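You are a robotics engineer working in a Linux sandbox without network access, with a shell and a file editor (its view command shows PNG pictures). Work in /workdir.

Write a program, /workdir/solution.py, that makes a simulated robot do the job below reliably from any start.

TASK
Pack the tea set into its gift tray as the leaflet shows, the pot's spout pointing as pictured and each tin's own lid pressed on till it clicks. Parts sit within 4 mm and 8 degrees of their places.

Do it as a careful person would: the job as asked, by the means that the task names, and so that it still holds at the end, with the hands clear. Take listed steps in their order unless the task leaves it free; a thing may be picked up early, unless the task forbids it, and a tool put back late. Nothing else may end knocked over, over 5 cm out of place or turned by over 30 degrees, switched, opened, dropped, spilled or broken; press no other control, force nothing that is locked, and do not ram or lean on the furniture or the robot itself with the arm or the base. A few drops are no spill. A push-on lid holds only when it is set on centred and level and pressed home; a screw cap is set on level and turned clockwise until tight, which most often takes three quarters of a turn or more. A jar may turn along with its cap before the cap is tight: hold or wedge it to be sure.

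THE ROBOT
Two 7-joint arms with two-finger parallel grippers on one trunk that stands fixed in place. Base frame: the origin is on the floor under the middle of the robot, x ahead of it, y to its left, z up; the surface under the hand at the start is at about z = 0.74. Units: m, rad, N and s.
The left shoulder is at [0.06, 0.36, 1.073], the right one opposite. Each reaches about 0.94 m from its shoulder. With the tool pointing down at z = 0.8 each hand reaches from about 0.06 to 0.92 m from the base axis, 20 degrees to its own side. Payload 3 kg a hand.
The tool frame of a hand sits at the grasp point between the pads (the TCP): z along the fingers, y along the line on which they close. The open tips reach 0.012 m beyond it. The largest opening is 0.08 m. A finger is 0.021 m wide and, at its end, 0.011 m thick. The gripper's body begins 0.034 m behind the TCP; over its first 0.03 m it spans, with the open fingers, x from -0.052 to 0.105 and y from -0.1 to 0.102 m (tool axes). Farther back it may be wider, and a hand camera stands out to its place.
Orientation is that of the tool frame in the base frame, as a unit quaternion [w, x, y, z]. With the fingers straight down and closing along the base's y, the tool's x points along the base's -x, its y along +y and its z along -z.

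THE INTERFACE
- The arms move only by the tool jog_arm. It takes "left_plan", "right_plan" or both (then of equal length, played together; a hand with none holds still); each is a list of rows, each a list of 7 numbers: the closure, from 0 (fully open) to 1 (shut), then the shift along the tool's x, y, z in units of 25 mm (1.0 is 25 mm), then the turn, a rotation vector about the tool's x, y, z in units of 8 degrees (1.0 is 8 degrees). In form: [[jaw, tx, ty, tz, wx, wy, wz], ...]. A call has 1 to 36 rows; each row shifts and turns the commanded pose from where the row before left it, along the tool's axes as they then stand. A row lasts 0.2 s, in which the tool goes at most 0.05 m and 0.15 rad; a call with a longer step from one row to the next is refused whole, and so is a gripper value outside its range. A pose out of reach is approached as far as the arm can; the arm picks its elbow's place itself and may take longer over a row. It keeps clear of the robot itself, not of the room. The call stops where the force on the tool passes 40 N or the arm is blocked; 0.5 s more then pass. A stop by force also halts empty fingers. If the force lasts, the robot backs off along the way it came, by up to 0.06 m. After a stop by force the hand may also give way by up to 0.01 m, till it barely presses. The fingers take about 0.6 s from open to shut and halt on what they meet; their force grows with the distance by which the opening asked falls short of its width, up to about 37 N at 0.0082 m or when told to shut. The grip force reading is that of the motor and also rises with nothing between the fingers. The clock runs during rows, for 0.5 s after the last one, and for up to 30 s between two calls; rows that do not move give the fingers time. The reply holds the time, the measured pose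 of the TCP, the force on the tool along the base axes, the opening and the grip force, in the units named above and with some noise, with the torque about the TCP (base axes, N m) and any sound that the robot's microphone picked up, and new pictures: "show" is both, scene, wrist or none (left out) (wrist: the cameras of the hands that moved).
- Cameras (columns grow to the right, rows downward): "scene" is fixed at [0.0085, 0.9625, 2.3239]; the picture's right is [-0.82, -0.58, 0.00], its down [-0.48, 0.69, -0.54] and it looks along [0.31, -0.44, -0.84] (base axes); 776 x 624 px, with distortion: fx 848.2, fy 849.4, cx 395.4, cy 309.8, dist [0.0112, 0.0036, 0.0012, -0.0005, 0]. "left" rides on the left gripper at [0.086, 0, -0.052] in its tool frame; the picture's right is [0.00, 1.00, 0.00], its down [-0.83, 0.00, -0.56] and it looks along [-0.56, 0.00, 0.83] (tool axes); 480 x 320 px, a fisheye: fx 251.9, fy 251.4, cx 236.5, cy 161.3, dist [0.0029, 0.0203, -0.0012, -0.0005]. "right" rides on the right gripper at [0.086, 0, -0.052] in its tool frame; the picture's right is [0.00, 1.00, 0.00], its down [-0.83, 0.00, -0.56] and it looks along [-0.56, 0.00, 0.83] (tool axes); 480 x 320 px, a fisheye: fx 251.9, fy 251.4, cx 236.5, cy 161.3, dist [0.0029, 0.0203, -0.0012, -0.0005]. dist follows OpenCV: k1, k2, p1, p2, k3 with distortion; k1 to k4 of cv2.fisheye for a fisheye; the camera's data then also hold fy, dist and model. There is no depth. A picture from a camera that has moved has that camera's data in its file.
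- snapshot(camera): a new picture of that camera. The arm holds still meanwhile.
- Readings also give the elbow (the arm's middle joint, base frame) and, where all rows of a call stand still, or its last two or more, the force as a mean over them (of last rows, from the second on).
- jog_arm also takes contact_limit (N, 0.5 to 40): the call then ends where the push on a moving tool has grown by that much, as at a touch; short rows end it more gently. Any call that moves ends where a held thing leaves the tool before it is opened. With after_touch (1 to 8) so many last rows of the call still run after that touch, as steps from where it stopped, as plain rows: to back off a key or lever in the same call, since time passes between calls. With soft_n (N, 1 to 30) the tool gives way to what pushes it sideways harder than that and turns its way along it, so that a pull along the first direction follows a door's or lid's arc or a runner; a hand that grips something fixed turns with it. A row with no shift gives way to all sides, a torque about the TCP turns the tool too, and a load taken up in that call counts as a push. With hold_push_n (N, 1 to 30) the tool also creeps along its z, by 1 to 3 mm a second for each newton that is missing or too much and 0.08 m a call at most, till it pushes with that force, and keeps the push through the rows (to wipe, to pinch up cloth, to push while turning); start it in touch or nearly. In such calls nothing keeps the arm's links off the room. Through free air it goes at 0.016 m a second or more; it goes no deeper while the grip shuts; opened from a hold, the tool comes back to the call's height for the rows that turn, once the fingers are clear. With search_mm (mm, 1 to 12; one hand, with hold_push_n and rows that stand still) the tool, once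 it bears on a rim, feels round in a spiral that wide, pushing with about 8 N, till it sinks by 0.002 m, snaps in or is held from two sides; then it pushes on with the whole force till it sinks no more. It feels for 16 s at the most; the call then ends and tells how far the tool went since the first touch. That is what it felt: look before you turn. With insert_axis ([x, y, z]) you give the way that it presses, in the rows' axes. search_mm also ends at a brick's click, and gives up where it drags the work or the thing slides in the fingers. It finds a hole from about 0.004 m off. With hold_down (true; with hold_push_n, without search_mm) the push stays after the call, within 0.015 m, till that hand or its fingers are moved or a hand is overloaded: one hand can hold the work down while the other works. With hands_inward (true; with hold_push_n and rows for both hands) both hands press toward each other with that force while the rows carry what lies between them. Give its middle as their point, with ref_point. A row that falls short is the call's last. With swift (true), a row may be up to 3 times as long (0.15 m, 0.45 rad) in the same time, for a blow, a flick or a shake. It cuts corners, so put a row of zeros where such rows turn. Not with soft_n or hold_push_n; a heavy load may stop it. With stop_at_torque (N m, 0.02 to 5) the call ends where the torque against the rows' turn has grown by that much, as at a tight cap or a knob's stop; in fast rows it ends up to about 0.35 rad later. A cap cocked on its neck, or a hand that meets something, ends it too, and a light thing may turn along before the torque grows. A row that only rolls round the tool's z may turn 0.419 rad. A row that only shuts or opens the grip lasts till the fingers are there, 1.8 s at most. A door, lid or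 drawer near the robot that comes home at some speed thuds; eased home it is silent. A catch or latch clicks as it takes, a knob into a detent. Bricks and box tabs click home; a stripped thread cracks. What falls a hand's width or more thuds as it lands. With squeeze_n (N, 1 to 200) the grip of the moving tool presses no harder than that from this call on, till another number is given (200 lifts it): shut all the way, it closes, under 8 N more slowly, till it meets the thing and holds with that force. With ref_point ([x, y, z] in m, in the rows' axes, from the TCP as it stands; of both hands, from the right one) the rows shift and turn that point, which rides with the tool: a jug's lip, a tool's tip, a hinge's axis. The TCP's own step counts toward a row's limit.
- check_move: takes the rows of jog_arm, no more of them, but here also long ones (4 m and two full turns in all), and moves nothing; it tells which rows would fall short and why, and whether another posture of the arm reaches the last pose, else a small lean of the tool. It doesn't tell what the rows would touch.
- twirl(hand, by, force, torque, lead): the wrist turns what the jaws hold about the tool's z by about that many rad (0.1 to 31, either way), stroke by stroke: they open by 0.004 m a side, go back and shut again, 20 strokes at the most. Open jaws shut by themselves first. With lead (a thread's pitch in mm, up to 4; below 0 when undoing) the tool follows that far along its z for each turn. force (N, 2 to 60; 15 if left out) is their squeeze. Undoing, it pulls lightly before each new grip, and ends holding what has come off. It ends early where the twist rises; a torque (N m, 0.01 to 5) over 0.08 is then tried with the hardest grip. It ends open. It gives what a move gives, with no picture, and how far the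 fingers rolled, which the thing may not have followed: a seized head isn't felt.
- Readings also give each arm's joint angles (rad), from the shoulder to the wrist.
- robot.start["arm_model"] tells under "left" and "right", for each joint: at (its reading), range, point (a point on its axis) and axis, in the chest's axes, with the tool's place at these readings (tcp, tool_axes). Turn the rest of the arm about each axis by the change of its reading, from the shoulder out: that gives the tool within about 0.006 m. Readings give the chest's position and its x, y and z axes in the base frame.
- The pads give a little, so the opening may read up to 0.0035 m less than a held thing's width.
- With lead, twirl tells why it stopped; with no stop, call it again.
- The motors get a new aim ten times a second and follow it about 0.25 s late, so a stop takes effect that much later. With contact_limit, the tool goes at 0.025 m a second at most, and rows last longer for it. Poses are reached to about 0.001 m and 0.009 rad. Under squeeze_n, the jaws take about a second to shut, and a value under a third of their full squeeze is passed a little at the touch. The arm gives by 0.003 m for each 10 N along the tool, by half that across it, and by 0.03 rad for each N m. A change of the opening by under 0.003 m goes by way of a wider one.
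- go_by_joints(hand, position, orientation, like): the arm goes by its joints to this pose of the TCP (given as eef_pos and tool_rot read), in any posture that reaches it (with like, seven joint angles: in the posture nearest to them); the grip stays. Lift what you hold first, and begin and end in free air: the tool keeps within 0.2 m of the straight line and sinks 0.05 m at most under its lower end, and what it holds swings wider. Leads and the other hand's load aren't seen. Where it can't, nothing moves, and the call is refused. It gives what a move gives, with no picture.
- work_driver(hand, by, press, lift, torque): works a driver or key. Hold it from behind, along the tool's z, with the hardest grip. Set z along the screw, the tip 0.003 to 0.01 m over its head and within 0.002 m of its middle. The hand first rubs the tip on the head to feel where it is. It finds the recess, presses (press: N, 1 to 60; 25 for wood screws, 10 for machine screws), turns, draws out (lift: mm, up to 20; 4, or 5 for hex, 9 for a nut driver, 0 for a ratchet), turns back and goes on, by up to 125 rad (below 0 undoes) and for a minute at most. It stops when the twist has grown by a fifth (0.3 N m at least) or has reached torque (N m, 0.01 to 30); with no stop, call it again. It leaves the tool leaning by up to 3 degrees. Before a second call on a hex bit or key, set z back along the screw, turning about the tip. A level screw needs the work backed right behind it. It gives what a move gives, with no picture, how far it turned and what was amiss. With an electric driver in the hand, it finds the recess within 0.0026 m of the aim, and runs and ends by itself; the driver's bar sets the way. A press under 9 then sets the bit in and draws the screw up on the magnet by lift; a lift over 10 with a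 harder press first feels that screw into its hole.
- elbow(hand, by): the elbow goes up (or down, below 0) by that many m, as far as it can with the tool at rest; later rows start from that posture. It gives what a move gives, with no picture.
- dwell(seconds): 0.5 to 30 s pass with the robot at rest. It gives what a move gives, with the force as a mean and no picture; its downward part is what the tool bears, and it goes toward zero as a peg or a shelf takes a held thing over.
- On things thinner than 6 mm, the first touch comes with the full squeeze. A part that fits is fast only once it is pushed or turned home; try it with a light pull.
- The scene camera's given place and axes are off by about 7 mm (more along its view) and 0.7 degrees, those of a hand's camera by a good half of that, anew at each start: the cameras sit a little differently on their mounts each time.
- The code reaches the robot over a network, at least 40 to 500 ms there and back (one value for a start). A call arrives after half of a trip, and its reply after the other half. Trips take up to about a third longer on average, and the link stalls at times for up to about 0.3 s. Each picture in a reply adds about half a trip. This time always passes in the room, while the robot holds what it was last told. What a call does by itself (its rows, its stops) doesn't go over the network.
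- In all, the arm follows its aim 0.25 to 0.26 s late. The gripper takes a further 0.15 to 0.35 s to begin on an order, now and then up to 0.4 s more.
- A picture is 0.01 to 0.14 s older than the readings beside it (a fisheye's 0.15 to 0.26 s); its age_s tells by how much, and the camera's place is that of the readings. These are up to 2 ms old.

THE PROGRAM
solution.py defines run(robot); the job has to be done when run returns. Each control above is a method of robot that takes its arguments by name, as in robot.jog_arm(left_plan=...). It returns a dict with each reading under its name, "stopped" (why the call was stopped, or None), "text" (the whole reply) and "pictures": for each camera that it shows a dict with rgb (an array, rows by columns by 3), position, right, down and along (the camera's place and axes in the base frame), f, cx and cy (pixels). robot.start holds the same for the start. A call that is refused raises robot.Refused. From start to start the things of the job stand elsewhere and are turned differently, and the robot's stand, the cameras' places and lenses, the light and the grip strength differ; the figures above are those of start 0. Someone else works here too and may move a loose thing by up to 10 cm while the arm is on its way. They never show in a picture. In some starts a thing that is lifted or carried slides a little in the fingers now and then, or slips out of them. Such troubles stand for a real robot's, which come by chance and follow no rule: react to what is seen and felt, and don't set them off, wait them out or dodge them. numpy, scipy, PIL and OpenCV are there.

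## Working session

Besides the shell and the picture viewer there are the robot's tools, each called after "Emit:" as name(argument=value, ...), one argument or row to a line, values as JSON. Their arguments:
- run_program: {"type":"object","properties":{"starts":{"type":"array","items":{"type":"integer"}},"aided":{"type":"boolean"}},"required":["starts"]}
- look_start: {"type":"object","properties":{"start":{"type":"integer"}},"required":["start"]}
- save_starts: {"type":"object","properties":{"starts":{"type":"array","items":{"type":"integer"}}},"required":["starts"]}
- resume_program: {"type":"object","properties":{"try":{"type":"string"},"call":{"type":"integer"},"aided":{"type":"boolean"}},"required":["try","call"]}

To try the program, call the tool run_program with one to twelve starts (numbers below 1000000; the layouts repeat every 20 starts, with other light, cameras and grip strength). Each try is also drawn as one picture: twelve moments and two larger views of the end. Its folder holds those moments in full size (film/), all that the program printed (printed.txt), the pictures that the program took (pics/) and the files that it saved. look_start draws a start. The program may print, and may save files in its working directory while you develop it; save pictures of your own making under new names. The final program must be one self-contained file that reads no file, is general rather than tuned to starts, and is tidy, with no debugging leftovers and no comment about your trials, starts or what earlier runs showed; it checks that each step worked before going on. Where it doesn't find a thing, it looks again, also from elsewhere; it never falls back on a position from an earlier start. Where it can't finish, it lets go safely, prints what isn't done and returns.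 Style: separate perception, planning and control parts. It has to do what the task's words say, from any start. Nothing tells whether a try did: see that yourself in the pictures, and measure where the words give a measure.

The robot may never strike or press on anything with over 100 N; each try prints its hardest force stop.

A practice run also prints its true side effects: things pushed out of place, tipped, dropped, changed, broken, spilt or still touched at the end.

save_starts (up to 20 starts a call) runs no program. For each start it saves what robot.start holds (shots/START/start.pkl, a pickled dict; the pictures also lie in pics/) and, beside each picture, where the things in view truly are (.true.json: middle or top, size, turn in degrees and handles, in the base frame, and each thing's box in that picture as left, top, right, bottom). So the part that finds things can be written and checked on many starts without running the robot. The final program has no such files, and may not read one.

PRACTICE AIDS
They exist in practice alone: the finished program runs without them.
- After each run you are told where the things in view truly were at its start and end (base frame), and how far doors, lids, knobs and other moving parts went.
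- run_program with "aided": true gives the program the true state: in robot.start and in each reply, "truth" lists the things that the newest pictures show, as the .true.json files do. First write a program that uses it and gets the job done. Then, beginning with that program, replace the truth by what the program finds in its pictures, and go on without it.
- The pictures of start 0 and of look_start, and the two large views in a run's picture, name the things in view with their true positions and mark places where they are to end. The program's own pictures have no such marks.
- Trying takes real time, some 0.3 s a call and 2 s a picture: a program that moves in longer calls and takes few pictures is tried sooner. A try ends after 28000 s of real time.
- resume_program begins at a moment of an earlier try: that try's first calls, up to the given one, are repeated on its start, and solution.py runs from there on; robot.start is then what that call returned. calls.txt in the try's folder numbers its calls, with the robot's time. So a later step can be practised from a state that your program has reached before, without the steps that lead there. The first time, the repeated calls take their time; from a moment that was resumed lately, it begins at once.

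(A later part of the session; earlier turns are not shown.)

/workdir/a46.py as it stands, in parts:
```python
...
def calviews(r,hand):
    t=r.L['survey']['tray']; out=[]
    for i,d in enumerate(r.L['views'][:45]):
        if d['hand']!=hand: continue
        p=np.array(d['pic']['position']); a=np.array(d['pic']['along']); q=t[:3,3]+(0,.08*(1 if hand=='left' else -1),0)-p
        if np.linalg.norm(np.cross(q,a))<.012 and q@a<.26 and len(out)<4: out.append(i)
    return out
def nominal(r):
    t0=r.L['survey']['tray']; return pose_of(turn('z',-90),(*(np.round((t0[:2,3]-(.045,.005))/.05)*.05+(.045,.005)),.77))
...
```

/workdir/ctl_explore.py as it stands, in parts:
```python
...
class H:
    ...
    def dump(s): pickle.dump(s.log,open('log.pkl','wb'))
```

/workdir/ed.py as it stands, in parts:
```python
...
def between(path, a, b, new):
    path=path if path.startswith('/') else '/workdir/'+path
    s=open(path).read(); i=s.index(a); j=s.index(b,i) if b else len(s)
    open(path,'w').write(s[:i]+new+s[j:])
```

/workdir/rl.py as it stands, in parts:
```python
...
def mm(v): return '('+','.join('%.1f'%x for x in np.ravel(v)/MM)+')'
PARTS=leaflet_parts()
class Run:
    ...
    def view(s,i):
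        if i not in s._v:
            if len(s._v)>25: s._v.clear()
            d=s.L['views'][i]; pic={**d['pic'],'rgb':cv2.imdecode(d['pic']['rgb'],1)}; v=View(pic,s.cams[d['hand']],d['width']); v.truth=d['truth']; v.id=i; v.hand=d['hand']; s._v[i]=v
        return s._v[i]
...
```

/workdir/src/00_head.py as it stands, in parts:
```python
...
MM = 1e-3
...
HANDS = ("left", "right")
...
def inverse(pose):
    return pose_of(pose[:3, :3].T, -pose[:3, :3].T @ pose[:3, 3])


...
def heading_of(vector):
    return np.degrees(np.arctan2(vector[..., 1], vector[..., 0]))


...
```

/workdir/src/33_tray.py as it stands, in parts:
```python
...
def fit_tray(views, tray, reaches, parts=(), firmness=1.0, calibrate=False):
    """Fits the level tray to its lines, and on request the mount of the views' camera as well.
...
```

```bash
cd /workdir; cat src/80_scout.py src/85_job.py
```

```text
# ======================================================================================
# Control: looking around
# ======================================================================================

class Scout:
    """Takes the hand cameras to where they can tell what the scene still lacks."""

    def __init__(self, rig):
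        self.rig, self.scene = rig, None

    def survey(self):
        """Finds the tray, calibrates both cameras on it, and finds everything around it."""
        rig = self.rig
        rig.use("left")
        tray, views = self.find_tray([(0.5, y, TRAY_TOP) for y in (0.25, 0.0, 0.5, -0.25)], range(0, 360, 3))
        centre = tray[:3, 3] + (0.08, -0.04, 0)
        for hand in HANDS:
            rig.use(hand)
            views += self.calibrate(tray)
            views += self.scan(centre, (0.23, 0.55), 0.27, [hand])
        scene = self.scene
        scene.find_board(views)
        scene.find_leaflet(views)
        self.find(views, centre, (0.36, 0.66))
        scene.map_clutter(views)
        self.search_table()
        return scene

    def find_tray(self, lookouts, headings):
        """Looks down at one place after another till the tray shows; returns its pose and the views."""
        views = []
        for point in lookouts:
            views += filter(None, [self.rig.look_at(np.array(point), 0.41, 0, 15)])
            tray = spot_tray(views, headings) if len(views) > 1 else None
            if tray is not None:
                tray, share = fit_tray(views, tray, (10, 6, 4, 3))
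                if share > 0.3:
                    return tray, views
        raise Setback("the tray is nowhere to be seen")

    def calibrate(self, tray):
        """Measures how the camera of the hand in use sits on its mount, from views of the tray from all round."""
        arm = self.rig.arm
        side = arm.body.side
        point = tray[:3, 3] + (0, 0.08 * side, 0)
        views, share = [], 0
        for looks in (((0.18, 0, -5), (0.22, 60, 10), (0.24, -60, 25), (0.2, -125, 5)),
                      ((0.25, -90, 10), (0.2, -30, 0), (0.25, 30, 20))):
            views += filter(None, [self.rig.look_at(point, far, heading * side, pitch) for far, heading, pitch in looks])
            if len(views) > 2:
                tray, share = fit_tray(views, tray, (14, 10, 7, 5, 3, 2, 2, 1.5), calibrate=True)
            if share > 0.7:
                arm.camera.grey = board_grey(views, tray)
                self.scene = self.rig.scene = self.scene or Scene(tray)
                return views
        raise Setback(f"the {arm.hand} camera could not be calibrated")

    def nearer_hand(self, point):
        return "left" if point[1] > self.scene.tray[1, 3] - 0.04 else "right"

    def scan(self, centre, half_size, height, hands=HANDS):
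        """Views that cover a region from that height."""
        counts = np.maximum(np.round(2 * np.array(half_size) / (height * np.array([0.9, 0.7]))), (1, 2)).astype(int)
        xs, ys = (centre[i] + half_size[i] * ((2 * np.arange(n) + 1) / n - 1) for i, n in enumerate(counts))
        points = [np.array([x, y, self.scene.board_top]) for i, x in enumerate(xs) for y in ys[::(-1) ** i]]
        views = []
        for hand in sorted(hands, key=lambda hand: hand not in self.rig.out):
            for point in (point for point in points if self.nearer_hand(point) == hand):
                self.rig.use(hand)
                views += filter(None, [self.rig.look_at(point, height / 0.95, 0, 15)])
        if not views:
            raise OutOfReach(f"no camera gets a view of the place at {centre[:2].round(2)}")
        return views

    def close_views(self, point, hand=None):
        """Two close views of a point from different sides."""
        hand = hand or self.nearer_hand(point)
        views = []
        for hand in (hand, *(other for other in HANDS if other != hand)):
            arm = self.rig.use(hand)
            bearing = arm.body.bearing(point)
            first = 1 if arm.body.roll(arm.pose) > bearing else -1
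            for side in (first, -first):
                tries = (self.rig.look_at(point, 0.16, bearing + side * heading, 0) for heading in (45, 90, 20))
                views += itertools.islice(filter(None, tries), 1)
            if len(views) > 1:
                break
        return views

    def find(self, views, centre, half_size):
        """Finds the missing parts in a region: plain cases in the given views, the others from close by."""
        scene = self.scene
        leads = [(scene.fit_upright(shape, place, views), place) for shape, place in scene.leads(views, centre, half_size, 4)]
        scene.assign([fit for fit, _ in leads], scene.SURE)
        doubtful, visited = [], []
        for lead, place in sorted(leads, key=lambda lead: -lead[0].score):
            lacking = sum(part.shape is lead.shape for part in scene.missing())
            rivals = sum(fit.shape is lead.shape and fit.score > max(0.5, 2 * lead.score) for fit in doubtful)
            fresh = all(np.linalg.norm(place - earlier) > 0.03 for earlier in visited)
            if lacking > rivals and fresh and not scene.around(place, radius=0.02):
                visited.append(place)
                close = self.close_views(np.r_[place, scene.ground(place) + 0.015])
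                fits = [scene.examine(shape, spot, close) for shape, spot in scene.leads(close, place, 0.04, 1)] if close else []
                scene.assign(fits, scene.SURE)
                doubtful += fits
        scene.assign(doubtful, scene.LIKELY)

    def search_table(self):
        """Looks for what is missing: for a lid on its own pot or tin, and then closely all over the table."""
        scene = self.scene
        for lid in [part for part in scene.missing() if part.base and part.base.packed]:
            place = scene.goal(lid)[:3, 3]
            if views := self.close_views(place):
                scene.assign([scene.examine(lid.shape, place, views)], scene.CLEAR)
        centre, half_size = scene.tray[:3, 3] + (0.08, -0.04, 0), (0.3, 0.65)
        if scene.missing():
            self.find(self.scan(centre, half_size, 0.21), centre, half_size)

    def look_around(self, place):
        """Checks on everything round about a place, and looks for what has gone: there, and then everywhere."""
        scene = self.scene
        views = self.scan(place, (0.12, 0.12), 0.22)
        if within(scene.tray, TRAY_HALF + 0.03, place) and not scene.track_tray(views):
            self.follow_tray()
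        for part in scene.around(place):
            scene.review(part, views, thorough=False)
        self.find(views, place, 0.18)
        scene.map_clutter(views)
        self.search_table()

    def inspect(self, part, hand=None):
        """Measures a part from close by and checks on its neighbours; returns the views."""
        scene, place, known = self.scene, part.middle, len(self.scene.known())
        views = self.close_views(place, hand)
        if not views:
            raise OutOfReach(f"no camera gets near the {part.name}")
        if scene.on_tray(part):
            scene.track_tray(views)
        for other in [part, *scene.around(place, but=[part], radius=0.11)]:
            if not other.packed or other is part:
                scene.review(other, views, thorough=other is part)
        if len(scene.known()) < known:
            self.look_around(place)
            raise Setback("things have been moved")
        scene.map_clutter(views)
        return views

    def follow_tray(self):
        """Finds the tray again after it was moved."""
        old = self.scene.tray
        lookouts = [old[:3, 3] + (0, y, 0) for y in (0.1, -0.1, 0.3, -0.3)]
        tray, views = self.find_tray(lookouts, heading_of(old[:3, 0]) + np.arange(-90, 90, 3))
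        self.scene.move_tray(shifted(tray, (old - tray)[2, 3] * UP))
        self.scene.track_tray(views)

    def check_tray(self):
        """Goes over the tray from close by, to see that all that was packed still sits in its place."""
        scene = self.scene
        for x in (0.12, 0, -0.12):
            views = self.close_views(apply(scene.tray, np.array([x, 0, 0.01])))
            if views and not scene.track_tray(views):
                self.follow_tray()
            for part in scene.known():
                if part.packed and abs(apply(inverse(scene.tray), part.middle)[0] - x) < 0.06:
                    scene.review(part, views, thorough=False)


# ======================================================================================
# Control: the job
# ======================================================================================

class Packer:
    """Packs the parts one by one, checking each step and starting it afresh where it failed."""

    SQUEEZE, LID_SQUEEZE, LID_PUSHES = 15, 30, (10, 20)  # N
    SEEKING = np.concatenate([np.zeros((2, 3)),  # the offsets at which a part is tried in its place, one after another
                              1.3 * MM * radial([180, 60, 300, 0, 120, 240]),
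                              2.4 * MM * radial([150, 30, 270, 330, 90, 210])])
    MOST_TRIES, MOST_KNOCKS, ROUNDS = 10, 4, 4

    def __init__(self, robot):
        self.rig = Rig(robot)
        self.scout = Scout(self.rig)
        self.scene = self.planner = None
        self.tries = Counter()
        self.carried = None  # the move whose part is in the hand
        self.gripped = None  # that part's pose in the tool frame as the fingers closed
        self.doubted = set()  # parts that were hard to make out from right above
        self.upset = None  # a place around which things may have been knocked

    def run(self):
        """Packs all that it can, checks the tray, and goes round again for whatever is amiss."""
        self.scene = self.scout.survey()
        self.planner = Planner(self.scene, {hand: arm.body for hand, arm in self.rig.arms.items()})
        for _ in range(self.ROUNDS):
            self.tries.clear()
            while part := self.next_part():
                self.tries[part] += 1
                if not self.attempt(self.advance, part):
                    self.clear_up()
                if sum(arm.knocks for arm in self.rig.arms.values()) > self.MOST_KNOCKS:
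                    raise Setback("the arms keep running into something")
            if self.attempt(self.scout.check_tray) and all(part.packed for part in self.scene.parts):
                return

    def next_part(self):
        return next((part for part in self.scene.parts if not part.packed and self.tries[part] < self.MOST_TRIES
                     and (part.base is None or part.base.packed)), None)

    def attempt(self, action, *arguments):
        """Runs an action and backs off if it meets with a setback; tells whether it went well."""
        try:
            action(*arguments)
        except Setback as setback:
            print(f"Setback: {setback}")
            self.back_off(setback)
            return False
        return True

    def empty_hand(self):
        for release in (self.set_aside, self.set_aside, self.set_aside, self.lower_and_release):
            if self.carried:
                self.attempt(release)

    def clear_up(self):
        """Empties the hand, and looks at what may have been knocked."""
        self.empty_hand()
        if self.upset is not None:
            place, self.upset = self.upset, None
            self.attempt(self.scout.look_around, place)

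    def plan(self, choose, part):
        self.planner.hand, self.planner.carried = self.rig.arm.hand, self.carried
        return choose(part)

    def advance(self, part):
        """Looks closely at what is to be moved next for the sake of a part, and moves it."""
        if part.pose is None:
            self.tries[part] += 4
            self.scout.search_table()
        if part.pose is None:
            raise Setback(f"the {part.name} is nowhere to be seen")
        move, looked_at = self.plan(self.planner.next_move, part), {}
        while (subject := move.part if move else part) not in looked_at:
            looked_at[subject] = self.scout.inspect(subject, move and move.hand)
            if subject is part and not part.clicks and self.scene.seated(part, part.pose):
                part.packed = True
                return
            move = self.plan(self.planner.next_move, part)
        if move is None:
            self.tries[part] += 2
            raise Setback(f"no hand can take the {part.name}")
        tools = [pose @ inverse(move.held) for pose in (move.part.pose, move.target)]
        try:
            self.take(move, looked_at[subject])
            self.deliver(move)
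        except Setback as setback:
            self.planner.failed[move.hand] += [] if isinstance(setback, Slipped) else tools
            raise

    def take(self, move, views):
        """Hovers over the part, has a last look at it, goes down round it and grips it."""
        rig, part = self.rig, move.part
        arm, opening = rig.use(move.hand), move.width + 2 * move.gaps[0]
        arm.open_to(opening)
        grasp = part.pose @ inverse(move.held)
        top = part.cloud[:, 2].max() + 0.02 - grasp[2, 3]
        lift = UP * max(top, 0.028, rig.terrain().rise([grasp], opening, margin=6, clearance=6 * MM)[0])
        onward = [grasp, *poses_of(rig.route(move.target @ inverse(move.held), move, start=grasp))]
        rig.approach(shifted(grasp, lift), onward=onward)
        self.confirm(part, arm.look(), views)
        grasp = part.pose @ inverse(move.held)
        arm.adjust(shifted(grasp, lift), tolerance=1.5 * MM)
        if arm.feel(grasp, arm.SLOW):
            if arm.pose[2, 3] - grasp[2, 3] > 3 * MM:
                raise Bumped(f"the fingers met something on their way down to the {part.name}")
            arm.rise(MM)
        tool = arm.pose
        arm.grip(self.LID_SQUEEZE if part.clicks else self.SQUEEZE)
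        if not 0.7 * move.width - MM < arm.width < move.width + 3 * MM:
            arm.open_to(opening, wait=True)
            raise Bumped(f"the fingers did not close on the {part.name} as they should")
        move.held = shifted(move.held, (inverse(tool) @ grasp)[:3, 3] * (1, 0, 1))
        self.carried, self.gripped, arm.heard = move, move.held, ""
        self.scene.unpack(part)

    def confirm(self, part, view, earlier_views):
        """Makes sure that a part is still there, and measures it once more."""
        part.pose = self.scene.remeasure(part, [view, *earlier_views]).pose
        if self.scene.shows(view, part) < (0.12 if part in self.doubted else 0.25):
            self.doubted.add(part)
            raise Setback(f"the {part.name} may no longer be where it was")
        self.doubted.discard(part)

    def hover(self, move, clearance):
        """The tool's pose over the target at which the hand and the part are that far above everything."""
        tool = move.target @ inverse(move.held)
        load = apply(move.held, move.part.shape.cloud[:300])
        return shifted(tool, UP * self.rig.terrain([move.part]).rise([tool], move.width, load, 6, clearance)[0])

    def holding(self):
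        return self.rig.arm.width > 0.4 * self.carried.width

    def check_hold(self):
        if not self.holding():
            raise Slipped(f"the {self.carried.part.name} has left the fingers")

    def sight(self, move):
        """Measures, in one picture, how the part sits in the fingers and where its place is."""
        scene, part = self.scene, move.part
        view = self.rig.arm.look()
        self.check_hold()
        part.pose = view.tool @ self.gripped
        fit = scene.fit_held(part, view)
        if fit.score > 0.2:
            part.pose, move.held = fit.pose, inverse(view.tool) @ fit.pose
        elif move.final:
            raise Setback(f"the {part.name} cannot be made out in the fingers")
        if move.final:
            spin = inverse(scene.goal(part)) @ move.target
            if not scene.track_tray([view]):
                raise TrayMoved("the tray is not where it was")
            if part.base:
                fit = scene.refit_standing(part.base, [view], 2)
                if fit.score > 0.2:
                    part.base.pose = fit.pose
            move.target = scene.goal(part) @ spin

    def line_up(self, move):
        """Brings the part straight over its target, by sight."""
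        arm = self.rig.arm
        for _ in range(3):
            self.sight(move)
            hover = self.hover(move, 12 * MM)
            miss = inverse(hover) @ arm.pose
            if np.linalg.norm((hover - arm.pose)[:2, 3]) < 4 * MM and tilt_of(miss) < 5:
                return
            arm.adjust(hover)

    def deliver(self, move):
        """Carries the part to its target, feels for its place there, and lets go."""
        arm, part = self.rig.arm, move.part
        self.rig.approach(self.hover(move, 12 * MM), move)
        for offset in self.SEEKING if move.final else self.SEEKING[:1]:
            self.line_up(move)
            if self.lower(move, offset) and (not move.snaps or self.press_home()):
                return self.let_go(move)
            arm.follow(([self.hover(move, 12 * MM)], arm.CAREFUL))
        if move.snaps:  # a lid that goes on nowhere is taken to be upside down
            move.held, self.gripped = (flipped(part.shape, pose) for pose in (move.held, self.gripped))
        raise Setback(f"the {part.name} does not go down into its place")

    def lower(self, move, offset):
        """Lowers the part till it bears on something; tells whether that is at about the height of its target."""
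        arm = self.rig.arm
        tool = move.target @ inverse(move.held)
        above, below = (4 * MM, 8 * MM) if move.final else (12 * MM, 20 * MM)
        arm.adjust(shifted(self.hover(move, 4 * MM), offset))
        touched = arm.feel(shifted(tool, offset - below * UP))
        self.check_hold()
        return arm.heard_click() or touched and arm.pose[2, 3] - tool[2, 3] < above

    def press_home(self):
        """Pushes the lid in the hand down onto its tin; tells whether it clicked."""
        arm = self.rig.arm
        for force in self.LID_PUSHES:
            arm.push(force)
            if arm.heard_click():
                return True
        return False

    def let_go(self, move):
        """Opens the fingers a little, draws them straight up and sees whether the part sits as it should."""
        scene, arm, part = self.scene, self.rig.arm, move.part
        part.pose = arm.pose @ move.held
        arm.open_to(move.width + 2 * move.gaps[1], wait=True)
        self.carried = None
        if move.snaps:
            scene.join(part)
            part = part.base
        arm.rise(0.045, arm.GUARDED)
        if move.final:
            view = arm.look()
            scene.track_tray([view])
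            fit = scene.remeasure(part, [view])
            part.packed = fit.score > 0.3 and scene.seated(part, fit.pose)
            part.pose = fit.pose if part.packed else part.pose

    def back_off(self, setback):
        """Takes the hand up from where a step failed, and notes what has to be looked at again."""
        arm = self.rig.arm
        if isinstance(setback, (Slipped, Bumped)):
            self.upset = arm.pose[:3, 3]
        with suppress(Setback):
            if self.carried and self.carried.snaps and arm.heard_click():
                self.let_go(self.carried)
            elif arm.pose[2, 3] < self.scene.board_top + 0.12:
                arm.rise(0.04)
        with suppress(Setback):
            arm.settle(3)
        if self.carried and not self.holding():
            self.carried.part.pose, self.carried, self.upset = None, None, arm.pose[:3, 3]
        if isinstance(setback, TrayMoved):
            with suppress(Setback):
                self.scout.follow_tray()

    def set_aside(self):
        """Stands the part in the hand on a free spot of the board."""
        part = self.carried.part
        part.pose = self.rig.arm.pose @ self.carried.held
        move = self.plan(self.planner.onto_board, part)
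        if move is None:
            return self.lower_and_release()
        self.carried = move
        try:
            self.deliver(move)
        except Setback:
            self.planner.failed[move.hand].append(move.target @ inverse(move.held))
            raise

    def lower_and_release(self):
        """The last resort: sets what the hand holds down right under it."""
        arm, move = self.rig.arm, self.carried
        arm.feel(shifted(arm.pose, UP * (self.scene.table_top - arm.pose[2, 3])), arm.SLOW)
        move.final, self.upset = False, arm.pose[:3, 3]
        self.let_go(move)

    def finish(self):
        """Empties the hands, takes them away and prints what is not done."""
        self.empty_hand()
        for hand in list(self.rig.out):
            with suppress(Setback):
                self.rig.park(hand)
        undone = [part.name for part in (self.scene.parts if self.scene else leaflet_parts()) if not part.packed]
        print("Not packed: " + ", ".join(undone) if undone else "The tea set is packed.")


def run(robot):
    packer = Packer(robot)
    try:
        packer.run()
    except Setback as setback:
        print(f"Stopping: {setback}")
    finally:
        packer.finish()
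```

```bash
cd /workdir; cat src/50_kin.py; cat dev_tail.py; cat rl.py; cat a46.py
```

```text
# ======================================================================================
# Planning: reach
# ======================================================================================

DOWN = np.diag([-1.0, 1.0, -1.0])  # fingers down, closing along y, the camera on the robot's side


def attitude(heading, pitch=0.0):
    """The tool's axes at that heading; a positive pitch raises the camera's side of the hand."""
    return turn("z", heading) @ turn("y", pitch) @ DOWN


def lean_of(pose):
    """The rotation vector by which the tool leans from straight down."""
    return Rotation.from_matrix(swing(-UP, pose[:3, 2])).as_rotvec()


def wrist_of(poses):
    return poses[..., :3, 3] - 0.21 * poses[..., :3, 2]


class Kinematics:
    """The arm's joints, for judging its reach."""

    STRETCHED = 0.47  # the elbow's angle when the arm is straight
    KEEP_OFF = 0.31  # the least distance of the wrist from the column under either shoulder

    def __init__(self, start, hand):
        model = start["arm_model"][hand]
        chest = pose_of(np.array(start["chest axes"], float).T, start["chest position"])
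        self.side = 1 if hand == "left" else -1
        self.zero = np.array(model["at"])
        self.limits = np.array(model["range"]).T
        self.points = apply(chest, np.array(model["point"]))
        self.axes = unit(np.array(model["axis"]) @ chest[:3, :3].T)
        self.tool = chest @ pose_of(Rotation.from_matrix(np.array(model["tool_axes"]).T).as_matrix(), model["tcp"])
        self.shoulder, self.other_shoulder = self.points[0], self.points[0] * (1, -1, 1)
        self.rest = pose_of(attitude(30 * self.side), self.shoulder + (0.26, 0.34 * self.side, 0.03))

    def bearing(self, points):
        return heading_of(points - self.shoulder)

    def roll(self, poses):
        """The hand's heading apart from its lean, unwound to lie within the travel of the last joint."""
        middle = self.bearing(poses[..., :3, 3]) - 45 * self.side
        heading = np.degrees(np.arctan2(-poses[..., 1, 0] - poses[..., 0, 1], poses[..., 1, 1] - poses[..., 0, 0]))
        return middle + wrapped(heading - middle)

    def glide(self, start, goal, fine=False):
        """Poses from start to goal, straight but for skirting the shoulders, rolling the way the last joint allows."""
        lean0, lean1, roll0, roll1 = lean_of(start), lean_of(goal), self.roll(start), self.roll(goal)
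        degrees = max(abs(roll1 - roll0), np.degrees(np.linalg.norm(lean1 - lean0)))
        distance = np.linalg.norm((goal - start)[:3, 3])
        count = 1 + int(degrees / 8 + distance / 0.015 if fine else max(degrees / 36, distance / 0.18))
        poses = np.array([pose_of(Rotation.from_rotvec(lean0 + t * (lean1 - lean0)).as_matrix()
                                  @ attitude(roll0 + t * (roll1 - roll0)), start[:3, 3] + t * (goal - start)[:3, 3])
                          for t in np.arange(1, count + 1) / count])
        for shoulder in (self.shoulder, self.other_shoulder):
            away = (wrist_of(poses[:-1]) - shoulder) * (1, 1, 0)
            lacking = self.KEEP_OFF + 0.025 - np.linalg.norm(away, axis=1, keepdims=True)
            poses[:-1, :3, 3] += unit(away) * np.clip(lacking, 0, None) * (distance > 0.1)
        return list(poses)

    def forward(self, joints):
        """For rows of joint angles: the tool's axes and place, and each joint's axis and a point on it."""
        rotation, shift = np.tile(np.eye(3), (len(joints), 1, 1)), np.zeros((len(joints), 3))
        axes, points = [], []
        for axis, point, angle in zip(self.axes, self.points, (joints - self.zero).T[..., None, None]):
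            axes.append(rotation @ axis)
            points.append(rotation @ point + shift)
            cross = np.array([[0, -axis[2], axis[1]], [axis[2], 0, -axis[0]], [-axis[1], axis[0], 0]])
            rotation = rotation @ (np.eye(3) + np.sin(angle) * cross + (1 - np.cos(angle)) * (cross @ cross))
            shift = points[-1] - rotation @ point
        return rotation @ self.tool[:3, :3], rotation @ self.tool[:3, 3] + shift, np.stack(axes, 1), np.stack(points, 1)

    def plain_posture(self, poses):
        """Rough joint angles for poses, with the elbow up and in line with the hand."""
        bearing = np.radians(self.bearing(poses[:, :3, 3]))
        joints = np.tile([0, 0.4, 0, 1.9, 0, 0.85, 0], (len(poses), 1))
        joints[:, 0] = -self.side * bearing
        joints[:, 6] = self.side * (np.radians(self.roll(poses)) - bearing)
        return joints

    def solve(self, poses):
        """For each pose, with the elbow up: the angle (rad) that the tightest joint has left, or -1 out of reach."""
        poses = np.asarray(poses)
        joints = self.plain_posture(poses)
        ease = np.array([1, 1, 0.4, 1, 1, 1, 1])
        left = np.arange(len(poses))
        for _ in range(25):
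            rotations, places, axes, points = self.forward(joints[left])
            spin = np.cross(rotations, poses[left, :3, :3], axis=1).sum(-1) / 2
            miss = np.c_[poses[left, :3, 3] - places, 0.3 * spin]
            columns = np.dstack([np.cross(axes, places[:, None] - points), 0.3 * axes]) * ease[:, None]
            gram = columns.transpose(0, 2, 1) @ columns + 2e-4 * np.eye(6)
            step = (columns @ np.linalg.solve(gram, miss[..., None]))[..., 0] * ease
            joints[left] += step / np.maximum(1, abs(step).max(1, keepdims=True) / 0.35)
            joints[:, 3] = np.maximum(joints[:, 3], self.STRETCHED)
            left = left[np.linalg.norm(miss, axis=1) > 2 * MM]
            if not len(left):
                break
        spare = np.minimum(joints - self.limits[0], self.limits[1] - joints)
        spare[:, 3] = np.minimum(spare[:, 3], joints[:, 3] - self.STRETCHED)
        spare[:, 5] = np.minimum(spare[:, 5], joints[:, 5])
        spare[left] = -1.0
        room = np.linalg.norm((wrist_of(poses) - self.other_shoulder)[:, :2], axis=1) - self.KEEP_OFF
        return np.minimum(spare.min(1), 3 * room)

    def reaches(self, point):
        """Whether the hand gets to a point with its fingers down."""
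        return self.solve([pose_of(attitude(self.bearing(point)), point)])[0] > 0.1


# ---- development logging (not part of the final program)
import pickle, time, traceback
FLIP_TEST=False; BUDGET=3900
LOG=dict(views=[],events=[],text=[]); SHEET=[]; T0=time.time(); DEV={}
TN={'pot':'small clay pot','lid of the pot':'small clay pot lid','jug':'cream sharing jug','scoop':'bamboo leaf scoop','tortoise':'clay tortoise',**{f'{c} tin':f'small {c} tin' for c in('red','green','black')},**{f'lid of the {c} tin':f'{c} tin lid' for c in('red','green','black')}}
def tname(p): return TN.get(p.name) or p.name.split('(')[1][:-1]+' tasting cup'
def short(p): return p.name.replace('lid of the ','L-').replace(' tin','T').replace(' ','')[:8]
def say(*a): LOG['text'].append('%4.0f '%(time.time()-T0)+' '.join(map(str,a)))
def mm(v): return '('+','.join('%.1f'%x for x in np.ravel(v)/MM)+')'
def vs_truth(p,pose,view):
    tt=[t for t in (getattr(view,'truth',None) or []) if t['name']==tname(p)]
    if not tt or pose is None: return ''
    m=apply(pose,p.shape.centre); t=min(tt,key=lambda t:np.linalg.norm(m-t['centre']))
    return 'err%s tilt %.0f/%.0f'%(mm(m-t['centre']),tilt_of(pose),t.get('tilt',0))+(' yaw %.0f'%wrapped(heading_of(pose[:3,0])-t['yaw'],p.shape.period) if p.shape.period else '')
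def crop(v,solids,point,label,half=.05,size=200):
    c=v.project(point); r=half*v.focal[0]/np.linalg.norm(v.eye-point); k=size/2/r
    M=np.array([[k,0,size/2-k*c[0]],[0,k,size/2-k*c[1]]])
    im=np.clip(cv2.warpAffine(v.balanced*130,M,(size,size),flags=cv2.INTER_CUBIC),0,255).astype(np.uint8)
    for s in solids:
        if s.pose is None: continue
        p=s.shape.outline(apply(inverse(s.pose),v.eye))[0]
        for a in (v.project(apply(s.pose,p))@M[:,:2].T+M[:,2])[::2]: cv2.circle(im,tuple(int(round(x)) for x in a),0,(0,255,255),-1)
    cv2.putText(im,label,(2,12),0,.42,(255,255,0),1); SHEET.append(im)
def state(sc): return dict(tray=sc.tray,names=[p.name for p in sc.parts],poses=[p.pose for p in sc.parts],packed=[p.packed for p in sc.parts])
def wrap(cls,name):
    def deco(f):
        old=getattr(cls,name); setattr(cls,name,lambda self,*a,**k:f(old,self,*a,**k))
    return deco
@wrap(Arm,'look')
def _(old,self):
    r=self._call(self.robot.snapshot,camera=self.hand); pic=r['pictures'][self.hand]; v=View(pic,self.camera,self.width); v.truth=r.get('truth'); v.id=len(LOG['views']); DEV['view']=v
    LOG['views'].append(dict(pic={**pic,'rgb':cv2.imencode('.jpg',np.asarray(pic['rgb']),[cv2.IMWRITE_JPEG_QUALITY,96,cv2.IMWRITE_JPEG_SAMPLING_FACTOR,cv2.IMWRITE_JPEG_SAMPLING_FACTOR_444])[1]},hand=self.hand,width=self.width,truth=v.truth,pose=self.pose_as_read))
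    self.bias=inverse(self.pose_as_read)@v.tool; return v
@wrap(Arm,'_call')
def _(old,self,control,**o):
    try: r=old(self,control,**o)
    except Setback as e: say('   REFUSED',e); raise
    o={k:v for k,v in o.items() if 'plan' not in k}
    if r.get('heard') or 'hold_push_n' in o or (r.get('stopped') and 'as much as' not in r['stopped']): say('   reply',o,r.get('stopped'),'heard',r.get('heard'),'F',self.reading('force'),'at',mm(self.pose[:3,3]),'w %.1f'%(self.width/MM))
    if r.get('truth'):
        for t in r['truth']:
            if 'cup' not in t['name']:
                c=DEV.setdefault('seen',{}).get(t['name']); DEV['seen'][t['name']]=np.array(t['centre']); m=DEV['packer'].carried or DEV.get('last'); DEV['last']=m
                if c is not None and np.linalg.norm(c-t['centre'])>.005 and not (m and tname(m.part)==t['name']): say('   TRUTH moved',t['name'],c,t['centre'])
    LOG.setdefault('joints',[]).append((time.time()-T0,r.get('clock'),self.hand,self.pose,self.reading('joint angles'),self.reading('elbow'),self.width))
    return r
@wrap(Arm,'raise_elbow')
def _(old,self):
    a,j=self.elbow_sway(),self.reading('joint angles'); old(self); say('   elbow',self.hand,'%.2f>%.2f'%(a,self.elbow_sway()),np.round(j,1),np.round(self.reading('joint angles'),1))
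@wrap(Arm,'can_follow')
def _(old,self,path):
    ok=old(self,path)
    if not ok:
        try: t=self.robot.check_move(**{f"{self.hand}_plan": self._rows(path,stride=1.0,swivel=1.0)+self._still(1)})['text']
        except Exception as e: t=repr(e)
        say('   CANNOT',self.hand,np.round(self.reading('joint angles'),1),'to',path[-1][:3,3].round(2),'roll %.0f'%self.body.roll(path[-1]),t.replace('\n',' ')[:330])
    return ok
@wrap(Arm,'feel')
def _(old,self,goal,*a,**k):
    t=old(self,goal,*a,**k)
    if t or a[:1]!=(self.GUARDED,): say('   feel touched',t,'miss',mm((self.pose-goal)[:3,3]),'F',self.reading('force'))
    return t
@wrap(Arm,'grip')
def _(old,self,f):
    old(self,f); say('   grip w %.1f f %.1f'%(self.width/MM,self.reading('grasp_force')))
def fitlog(kind):
    def f(old,self,part,views,*a,**k):
        vs=views if isinstance(views,list) else [views]; before=part.pose; st=state(self); r=old(self,part,views,*a,**k); res=part if r is None else r
        LOG['events'].append(dict(kind=kind,part=self.parts.index(part),views=[v.id for v in vs],state=st,pose=res.pose,score=res.score,args=a,kw=k))
        if kind=='review' and not k.get('thorough') and res.pose is not None and not st['packed'][self.parts.index(part)]: return r
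        if not vs or kind=='refit' and DEV.get('inreview'): return r
        d=mm(apply(res.pose,part.shape.centre)-apply(before,part.shape.centre)) if res.pose is not None else 'GONE'
        say('  ',kind,short(part),'v%d %.2f moved'%(vs[0].id,res.score),d,'tilt %.0f'%tilt_of(res.pose) if res.pose is not None else '',vs_truth(part,res.pose,vs[0]))
        if len(SHEET)<200: crop(vs[0],[res],apply(before,part.shape.centre),'%s %s %.2f v%d'%(kind[:4],short(part),res.score,vs[0].id))
        return r
    return f
wrap(Scene,'remeasure')(fitlog('refit')); wrap(Scene,'fit_held')(fitlog('held'))
@wrap(Scene,'review')
def _(old,self,*a,**k):
    DEV['inreview']=1
    try: return old(self,*a,**k)
    finally: DEV['inreview']=0
wrap(Scene,'review')(fitlog('review'))
@wrap(Scene,'examine')
def _(old,self,shape,place,views,but=()):
    st=state(self); r=old(self,shape,place,views,but); p=next(p for p in self.parts if p.shape is shape)
    LOG['events'].append(dict(kind='examine',part=self.parts.index(p),views=[v.id for v in views],state=st,place=place,but=[self.parts.index(b) for b in but],pose=r.pose,score=r.score))
    if not DEV.get('inreview'): say('   examine',short(p),'v%d'%views[0].id,np.round(place[:2],2),'%.2f'%r.score,'' if r.pose is None else 'tilt %.0f'%tilt_of(r.pose),vs_truth(p,r.pose,views[0]))
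    return r
@wrap(Scene,'track_tray')
def _(old,self,views):
    t=self.tray; st=state(self); ok=old(self,views); LOG['events'].append(dict(kind='track',views=[v.id for v in views],state=st,tray=self.tray,ok=ok))
    say('   track v%d'%views[0].id,ok,mm((self.tray-t)[:3,3]),'yaw %.1f'%heading_of(self.tray[:3,0])); return ok
@wrap(Scene,'seated')
def _(old,self,part,pose):
    ok=old(self,part,pose); m=inverse(self.goal(part))@pose
    if np.linalg.norm(m[:3,3])<.03: say('   seated',short(part),ok,mm(m[:3,3]),'tilt %.1f yaw %.1f'%(tilt_of(m),wrapped(heading_of(m[:3,0]),part.shape.period or 1)))
    return ok
@wrap(Scout,'survey')
def _(old,self):
    sc=old(self); say('survey',sc.tray[:3,3].round(4),len(LOG['views']),'views;',' '.join('%s %.2f%s'%(short(p),p.score,'' if p.pose is not None and tilt_of(p.pose)<3 else '!' if p.pose is None else ' t%.0f'%tilt_of(p.pose)) for p in sc.parts))
    if FLIP_TEST:
        k=int(abs(sum(self.rig.arms['left'].robot.start['left_eef_pos']))*1e4)%9; lid=[p for p in sc.parts if p.clicks][k%3]
        if k<3 and lid.pose is not None and tilt_of(lid.pose)<30: lid.pose=flipped(lid.shape,lid.pose); say('FLIP TEST',lid.name); print('FLIP TEST',lid.name)
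    LOG['survey']=dict(state(sc),board=sc.board,board_half=sc.board_half,colourful=sc.colourful,leaflet=sc.leaflet); return sc
@wrap(Packer,'attempt')
def _(old,self,f,*a):
    DEV['n']=DEV.get('n',0)+1
    if (time.time()-T0>BUDGET or DEV['n']>90) and not DEV.get('abort'): DEV['abort']=1; raise RuntimeError('DEV ABORT')
    say('==',f.__name__ if f.__name__!='<lambda>' else 'check' if not a else '',*[short(p) if isinstance(p,Part) else np.round(p,2) for p in a]); return old(self,f,*a)
@wrap(Packer,'back_off')
def _(old,self,e):
    say('   SETBACK',type(e).__name__,e); return old(self,e)
@wrap(Arm,'untwist')
def _(old,self):
    j=self.reading('joint angles'); old(self); say('   untwist',self.hand,np.round(j,1),np.round(self.reading('joint angles'),1))
@wrap(Packer,'take')
def _(old,self,m,views):
    a,b=m.part.pose@inverse(m.held),m.target@inverse(m.held)
    say('   move',short(m.part),m.hand,'final' if m.final else 'SPOT '+str(m.target[:2,3].round(2)),'from',m.part.middle[:2].round(2),'pitch %.0f>%.0f head %.0f>%.0f w %.1f gaps'%(*[np.sign(x[2,0])*(180-tilt_of(x)) for x in(a,b)],*[heading_of(-x[:3,0]) for x in(a,b)],m.width/MM),mm(m.gaps))
    return old(self,m,views)
@wrap(Scout,'check_tray')
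def _(old,self):
    old(self); say('  ',' '.join('%s %.2f%s'%(short(p),p.score,'' if p.packed else '!') for p in self.scene.parts))
@wrap(Packer,'run')
def _(old,self):
    DEV['packer']=self; return old(self)
_run=run
def run(robot):
    try: _run(robot)
    except BaseException: print(traceback.format_exc()[-900:]); say(traceback.format_exc())
    p=DEV['packer']; LOG['cameras']={h:(a.camera.mount,a.camera.error,a.camera.grey) for h,a in p.rig.arms.items()}; LOG['start']={k:v for k,v in robot.start.items() if k!='pictures'}
    if p.scene: LOG['end']=state(p.scene)
    DEV['fin']=time.time(); say('end: cpu %.0f s, %d views'%(time.process_time(),len(LOG['views']))); print(LOG['text'][-1])
    open('dev.txt','w').write('\n'.join(LOG['text'])+'\n'); pickle.dump(LOG,open('log.pkl','wb'))
    for k in range(0,len(SHEET),48):
        S=SHEET[k:k+48]; S+=[S[0]*0]*(-len(S)%8); cv2.imwrite('sheet%d.png'%(k//48),np.vstack([np.hstack(S[i:i+8]) for i in range(0,len(S),8)])[...,::-1])
"""run-log helpers"""
import os; os.environ['OMP_NUM_THREADS']='1'; os.environ['OPENBLAS_NUM_THREADS']='1'
import glob,pickle
exec(''.join(open(f).read() for f in sorted(glob.glob('/workdir/src/*.py'))))
np.set_printoptions(precision=2,suppress=True,linewidth=160)
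TN={'pot':'small clay pot','lid of the pot':'small clay pot lid','jug':'cream sharing jug','scoop':'bamboo leaf scoop','tortoise':'clay tortoise',**{f'{c} tin':f'small {c} tin' for c in('red','green','black')},**{f'lid of the {c} tin':f'{c} tin lid' for c in('red','green','black')}}
def tname(p): return TN.get(p.name) or p.name.split('(')[1][:-1]+' tasting cup'
def short(p): return p.name.replace('lid of the ','L-').replace(' tin','T').replace(' ','')[:8]
def mm(v): return '('+','.join('%.1f'%x for x in np.ravel(v)/MM)+')'
PARTS=leaflet_parts()
class Run:
    def __init__(s,name):
        s.name=name; s.L=L=pickle.load(open(f'/workdir/runs/{name}/log.pkl','rb')); s.cams={h:Camera(*c) for h,c in L['cameras'].items()}; s.events=L['events']; s._v={}
    def view(s,i):
        if i not in s._v:
            if len(s._v)>25: s._v.clear()
            d=s.L['views'][i]; pic={**d['pic'],'rgb':cv2.imdecode(d['pic']['rgb'],1)}; v=View(pic,s.cams[d['hand']],d['width']); v.truth=d['truth']; v.id=i; v.hand=d['hand']; s._v[i]=v
        return s._v[i]
    def scene(s,st):
        sc=Scene(np.array(s.L['survey']['tray'])); sv=s.L['survey']; sc.board,sc.board_half,sc.colourful,sc.leaflet=sv['board'],sv['board_half'],sv['colourful'],sv['leaflet']; sc.tray=st['tray']
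        import copy
        ps={p.name:copy.copy(p) for p in PARTS}
        for p in ps.values():
            if p.base: p.base=ps[p.base.name]
        sc.parts=list(ps.values())
        for p in list(sc.parts):
            if p.name not in st['names']: sc.join(p)
        for n,pose,k in zip(st['names'],st['poses'],st['packed']): ps[n].pose,ps[n].packed=pose,k
        return sc
    def ev(s,kind,name=None):
        for e in s.events:
            if e['kind']==kind and (name is None or name in e['state']['names'][e['part']]): yield e
def truth(v,p,near=None):
    tt=[t for t in (v.truth or []) if t['name']==tname(p)]
    if not tt: return None
    near=p.middle if near is None else near
    return min(tt,key=lambda t:np.linalg.norm(near-t['centre']))
def crop(v,solids,point,label='',half=.05,size=300,dots=True):
    c=v.project(point); r=half*v.focal[0]/np.linalg.norm(v.eye-point); k=size/2/r
    M=np.array([[k,0,size/2-k*c[0]],[0,k,size/2-k*c[1]]])
    im=np.clip(cv2.warpAffine(v.rgb/v.camera.grey*130,M,(size,size),flags=cv2.INTER_CUBIC),0,255).astype(np.uint8)
    for s in solids:
        if s.pose is None or not dots: continue
        p=s.shape.outline(apply(inverse(s.pose),v.eye))[0]
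        for a in (v.project(apply(s.pose,p))@M[:,:2].T+M[:,2])[::2]: cv2.circle(im,tuple(int(round(x)) for x in a),0,(0,255,255),-1)
    cv2.putText(im,label,(2,12),0,.42,(255,255,0),1); return im
def sheet(ims,name,n=4):
    ims=list(ims)+[ims[0]*0]*(-len(ims)%n); cv2.imwrite('/workdir/v/'+name,np.vstack([np.hstack(ims[i:i+n]) for i in range(0,len(ims),n)])[...,::-1])
from rl import *
import copy
def calviews(r,hand):
    t=r.L['survey']['tray']; out=[]
    for i,d in enumerate(r.L['views'][:45]):
        if d['hand']!=hand: continue
        p=np.array(d['pic']['position']); a=np.array(d['pic']['along']); q=t[:3,3]+(0,.08*(1 if hand=='left' else -1),0)-p
        if np.linalg.norm(np.cross(q,a))<.012 and q@a<.26 and len(out)<4: out.append(i)
    return out
def nominal(r):
    t0=r.L['survey']['tray']; return pose_of(turn('z',-90),(*(np.round((t0[:2,3]-(.045,.005))/.05)*.05+(.045,.005)),.77))
if __name__=='__main__':
    K=1.0125
    for k in POCKETS: POCKETS[k]=tuple(K*x for x in POCKETS[k])
    FELT_HALF*=K; TRAY_HALF*=K
    sets=[]
    for d in sorted(glob.glob('runs/014*')):
        r=Run(d[5:])
        for h in HANDS:
            ids=calviews(r,h); vs=[]
            for i in ids: vs.append(r.view(i)); r._v.clear()
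            sets.append((d[-3:],h,nominal(r),vs))
    for it in range(3):
        N={}; E=[]
        for name,h,nom,vs in sets:
            e0=vs[0].camera.error.copy()
            tray,share=fit_tray(vs,nom,(5,3,2,1.5),calibrate=True); m=inverse(nom)@tray; E.append(m[:3,3]/MM)
            if it==0: print(name,h,len(vs),'%.2f'%share,mm(m[:3,3]),'yaw %.2f'%heading_of(m[:3,0]),'mount shift',mm((vs[0].camera.error-e0)[:3,3]))
            for v in vs:
                p,dr,sc,off,w=tray_edges(v,tray,1.5); loc=apply(inverse(tray),p)/MM; dl=dr@tray[:3,:3]
                for q,dd,s,o,ww in zip(loc,dl,sc,off,w):
                    if not ww or abs(o)>1.2: continue
                    if q[2]>1:
                        ax=0 if abs(abs(q[0])-FELT_HALF[0]/MM)<.1 else 1; N.setdefault(('b',ax,np.sign(q[ax])),[]).append((dd[ax]*s*MM,dd[2]*s*MM,o))
                    else:
                        k=min(POCKETS,key=lambda k:abs(np.hypot(*(q[:2]-POCKETS[k][:2]))-POCKETS[k][2])); u=unit(q[:2]-POCKETS[k][:2])
                        N.setdefault(k,[]).append((dd[0]*s*MM,dd[1]*s*MM,dd[:2]@u*s*MM,o))
        E=np.array(E); print('tray err mean',E.mean(0),'sd',E.std(0))
        for k,a in N.items():
            a=np.array(a); x=np.linalg.lstsq(a[:,:-1],a[:,-1],rcond=None)[0]
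            if isinstance(k,str): POCKETS[k]=tuple(np.array(POCKETS[k])+x)
            else: FELT_HALF[k[1]]+=.5*k[2]*MM*np.linalg.lstsq(a[:,:1],a[:,-1],rcond=None)[0][0]
            if it==2: print(k,len(a),x,np.array(POCKETS.get(k,0)))
        print(FELT_HALF/MM)
```

```bash
cd /workdir; cat ed.py; python - <<'E'
from rl import *
r=Run('014_start220')
seen={}
for d in r.L['views']:
    for t in d['truth'] or []: seen.setdefault(t['name'],t)
for k,t in seen.items(): print({a:b for a,b in t.items() if a not in('box',)})
for p in PARTS: print(p.name,mm(p.shape.points.max(0)-p.shape.points.min(0)))
E
```

```text
def sub(path, old, new, count=1):
    path=path if path.startswith('/') else '/workdir/'+path
    s=open(path).read()
    assert old in s, (path, old)
    open(path,'w').write(s.replace(old,new,count))
def between(path, a, b, new):
    path=path if path.startswith('/') else '/workdir/'+path
    s=open(path).read(); i=s.index(a); j=s.index(b,i) if b else len(s)
    open(path,'w').write(s[:i]+new+s[j:])
{'name': 'green tasting cup', 'centre': [0.704, 0.416, 0.769], 'size': [0.047, 0.045, 0.033], 'yaw': -173.0, 'tilt': 0, 'foot_top_z': [0.752, 0.785]}
{'name': 'white tasting cup', 'centre': [0.407, 0.551, 0.769], 'size': [0.047, 0.045, 0.033], 'yaw': -54.0, 'tilt': 0, 'foot_top_z': [0.752, 0.785]}
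{'name': 'blue tasting cup', 'centre': [0.661, 0.514, 0.769], 'size': [0.047, 0.045, 0.033], 'yaw': -26.0, 'tilt': 0, 'foot_top_z': [0.752, 0.785]}
{'name': 'small clay pot', 'centre': [0.396, -0.211, 0.774], 'size': [0.1, 0.057, 0.043], 'yaw': 50.0, 'tilt': 0, 'foot_top_z': [0.752, 0.795]}
{'name': 'small clay pot lid', 'centre': [0.709, 0.204, 0.764], 'size': [0.039, 0.039, 0.025], 'yaw': -6.0, 'tilt': 0, 'foot_top_z': [0.752, 0.777]}
{'name': 'cream sharing jug', 'centre': [0.749, 0.534, 0.766], 'size': [0.047, 0.045, 0.052], 'yaw': -127.0, 'tilt': 0, 'foot_top_z': [0.74, 0.792]}
{'name': 'small red tin', 'centre': [0.753, -0.212, 0.759], 'size': [0.038, 0.038, 0.045], 'yaw': 91.0, 'tilt': 90, 'foot_top_z': [0.736, 0.781]}
{'name': 'small green tin', 'centre': [0.694, -0.114, 0.774], 'size': [0.038, 0.038, 0.045], 'yaw': 150.0, 'tilt': 0, 'foot_top_z': [0.752, 0.797]}
{'name': 'small black tin', 'centre': [0.543, -0.283, 0.762], 'size': [0.038, 0.038, 0.045], 'yaw': -68.0, 'tilt': 0, 'foot_top_z': [0.74, 0.785]}
{'name': 'bamboo leaf scoop', 'centre': [0.688, 0.111, 0.759], 'size': [0.11, 0.026, 0.014], 'yaw': -91.0, 'tilt': 0, 'foot_top_z': [0.752, 0.766]}
{'name': 'clay tortoise', 'centre': [0.516, 0.484, 0.768], 'size': [0.038, 0.04, 0.032], 'yaw': 176.0, 'tilt': 0, 'foot_top_z': [0.752, 0.784]}
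{'name': 'red tin lid', 'centre': [0.675, -0.036, 0.759], 'size': [0.038, 0.038, 0.014], 'yaw': -147.0, 'tilt': 0, 'foot_top_z': [0.752, 0.766]}
{'name': 'green tin lid', 'centre': [0.64, -0.194, 0.759], 'size': [0.038, 0.038, 0.014], 'yaw': 29.0, 'tilt': 0, 'foot_top_z': [0.752, 0.766]}
{'name': 'black tin lid', 'centre': [0.543, -0.127, 0.759], 'size': [0.038, 0.038, 0.014], 'yaw': -21.0, 'tilt': 0, 'foot_top_z': [0.752, 0.766]}
pot (95.6,54.6,42.4)
lid of the pot (38.2,38.2,24.8)
jug (47.1,45.8,51.7)
red tin (36.8,36.8,44.0)
green tin (36.8,36.8,44.0)
black tin (36.8,36.8,44.0)
lid of the red tin (37.2,37.2,14.0)
lid of the green tin (37.2,37.2,14.0)
lid of the black tin (37.2,37.2,14.0)
scoop (108.0,25.8,12.6)
tortoise (36.4,37.8,31.7)
cup 1 (green) (46.2,46.2,32.9)
cup 2 (white) (46.2,46.2,32.9)
cup 3 (blue) (46.2,46.2,32.9)
cup 4 (blue) (46.2,46.2,32.9)
cup 5 (white) (46.2,46.2,32.9)
cup 6 (green) (46.2,46.2,32.9)
```

```bash
cd /workdir; python - <<'E'
from ed import *
between('src/33_tray.py','TRAY_HALF = ','\n\ndef tray_lines','''TRAY_HALF = np.array([189, 111]) * MM
FELT_HALF = np.array([182.2, 104.3]) * MM
TRAY_TOP = 0.771
TRAY_THICKNESS = 19 * MM
BOARD_THICKNESS = 12 * MM
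POCKETS = {  # x, y, radius in mm
    "pot": (-114.7, 56.0, 27.4), "jug": (-21.9, 64.0, 23.4), "tortoise": (-11.9, -6.0, 20.4),
    **{f"tin {i + 1}": (42.05 + 51.92 * i, 63.9, 20.15) for i in range(3)},
    **{f"cup {i + 1}": (57.92 * (i - 2.5), -69.8, 20.4) for i in range(6)}}
SLOT = (99.0, -5.0)  # the middle of the scoop's slot, in mm
POCKET_DEPTH, SLOT_DEPTH = 12 * MM, 6 * MM
''')
E
grep -n "SLOT" src/*.py dev_tail.py
cat > recal.py <<'E'
"""recalibrate the logged cameras of runs with the current tray model -> cache/recal_RUN.pkl"""
from rl import *
from a46 import calviews,nominal
import sys
for d in sorted(glob.glob('runs/%s*'%sys.argv[1])):
    r=Run(d[5:]); nom=nominal(r); nom[2,3]=TRAY_TOP; out={}
    for h in HANDS:
        vs=[]
        for i in calviews(r,h): vs.append(r.view(i)); r._v.clear()
        e0=r.cams[h].error.copy()
        tray,share=fit_tray(vs,nom,(7,5,3,2,2,1.5),calibrate=True); m=inverse(nom)@tray
        print(d[-3:],h,len(vs),'%.2f'%share,mm(m[:3,3]),'yaw %.2f'%heading_of(m[:3,0]),'mount shift',mm((r.cams[h].error-e0)[:3,3]),'err',mm(r.cams[h].error[:3,3]))
        out[h]=r.cams[h].error; out['z',h]=tray[2,3]
    pickle.dump(out,open('cache/recal_%s.pkl'%d[5:],'wb'))
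E
python recal.py 014
```

```text
src/33_tray.py:16:SLOT = (99.0, -5.0)  # the middle of the scoop's slot, in mm
src/33_tray.py:17:POCKET_DEPTH, SLOT_DEPTH = 12 * MM, 6 * MM
src/37_leaflet.py:40:    scoop = Part(scoop_shape(), name="scoop", seat=pose_of(position=(SLOT[0] * MM, SLOT[1] * MM, -SLOT_DEPTH)))
220 left 4 1.00 (0.0,0.0,-0.1) yaw 0.07 mount shift (0.4,-0.3,-2.1) err (-0.2,-5.9,0.5)
220 right 4 1.00 (1.1,0.3,0.7) yaw -0.02 mount shift (-0.4,-0.4,-2.0) err (-1.0,0.2,-8.9)
221 left 4 0.99 (-0.1,-0.9,0.5) yaw 0.09 mount shift (0.4,-0.1,-2.3) err (3.8,2.6,-5.4)
221 right 4 1.00 (-0.4,0.1,-0.1) yaw 0.12 mount shift (-0.3,-0.1,-2.4) err (-2.6,0.5,-5.6)
223 left 4 1.00 (-0.8,-0.6,-0.4) yaw -0.02 mount shift (0.5,-0.2,-2.2) err (1.7,-2.6,-1.9)
223 right 4 1.00 (0.1,0.4,-0.7) yaw 0.10 mount shift (-0.2,-0.4,-2.1) err (1.5,1.7,3.4)
224 left 4 1.00 (0.3,0.3,-0.4) yaw 0.09 mount shift (0.5,-0.2,-2.1) err (-1.8,2.4,1.5)
224 right 4 0.99 (-0.8,-0.3,-0.1) yaw 0.19 mount shift (-0.4,-0.4,-1.9) err (0.1,-1.1,3.4)
225 left 4 1.00 (-0.1,0.7,-0.1) yaw 0.41 mount shift (0.5,-0.3,-2.2) err (0.4,-4.5,-2.5)
225 right 4 1.00 (-0.5,-2.2,0.5) yaw 1.09 mount shift (-0.4,-0.2,-2.5) err (-2.3,-2.4,-7.4)
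226 left 4 1.00 (-0.4,-0.2,0.1) yaw 0.08 mount shift (0.5,0.1,-2.6) err (-2.3,3.9,-11.4)
226 right 4 1.00 (0.4,-1.1,-1.7) yaw 0.38 mount shift (-0.2,0.0,-2.5) err (0.6,-3.3,7.1)
227 left 4 1.00 (-0.5,-0.2,-0.2) yaw 0.13 mount shift (0.5,-0.3,-2.1) err (2.3,-2.4,8.0)
227 right 4 1.00 (-1.2,0.5,-0.9) yaw -0.08 mount shift (-0.1,-0.4,-2.2) err (7.9,1.3,0.2)
228 left 4 0.99 (0.3,0.6,-0.4) yaw 0.29 mount shift (0.5,-0.1,-2.4) err (0.9,-1.4,-7.4)
228 right 4 0.99 (0.0,-0.2,-0.8) yaw -0.04 mount shift (-0.5,-0.3,-2.0) err (-1.0,3.5,-1.5)
230 left 4 1.00 (0.0,-0.8,0.2) yaw -0.07 mount shift (0.2,-0.2,-2.1) err (-1.4,2.2,1.9)
230 right 4 1.00 (-0.3,0.3,0.3) yaw -0.15 mount shift (-0.3,-0.2,-2.4) err (0.3,0.9,-1.0)
231 left 4 1.00 (0.3,0.9,0.2) yaw 0.49 mount shift (0.4,0.0,-2.4) err (3.5,-1.6,-0.1)
231 right 4 1.00 (-0.6,-0.4,-0.2) yaw 0.16 mount shift (-0.1,-0.2,-2.5) err (2.9,-2.3,-8.5)
234 left 4 1.00 (0.2,0.5,-0.4) yaw 0.32 mount shift (0.6,-0.2,-2.2) err (2.9,-1.0,-2.2)
234 right 4 0.99 (-0.9,-1.0,-0.1) yaw 0.33 mount shift (0.0,0.1,-2.5) err (1.1,2.3,1.5)
236 left 4 1.00 (-0.3,-0.5,-0.4) yaw 0.08 mount shift (0.5,-0.1,-2.0) err (0.7,2.4,1.5)
236 right 4 1.00 (-0.3,0.4,0.0) yaw 0.30 mount shift (-0.1,-0.2,-2.0) err (0.8,3.4,10.1)
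```

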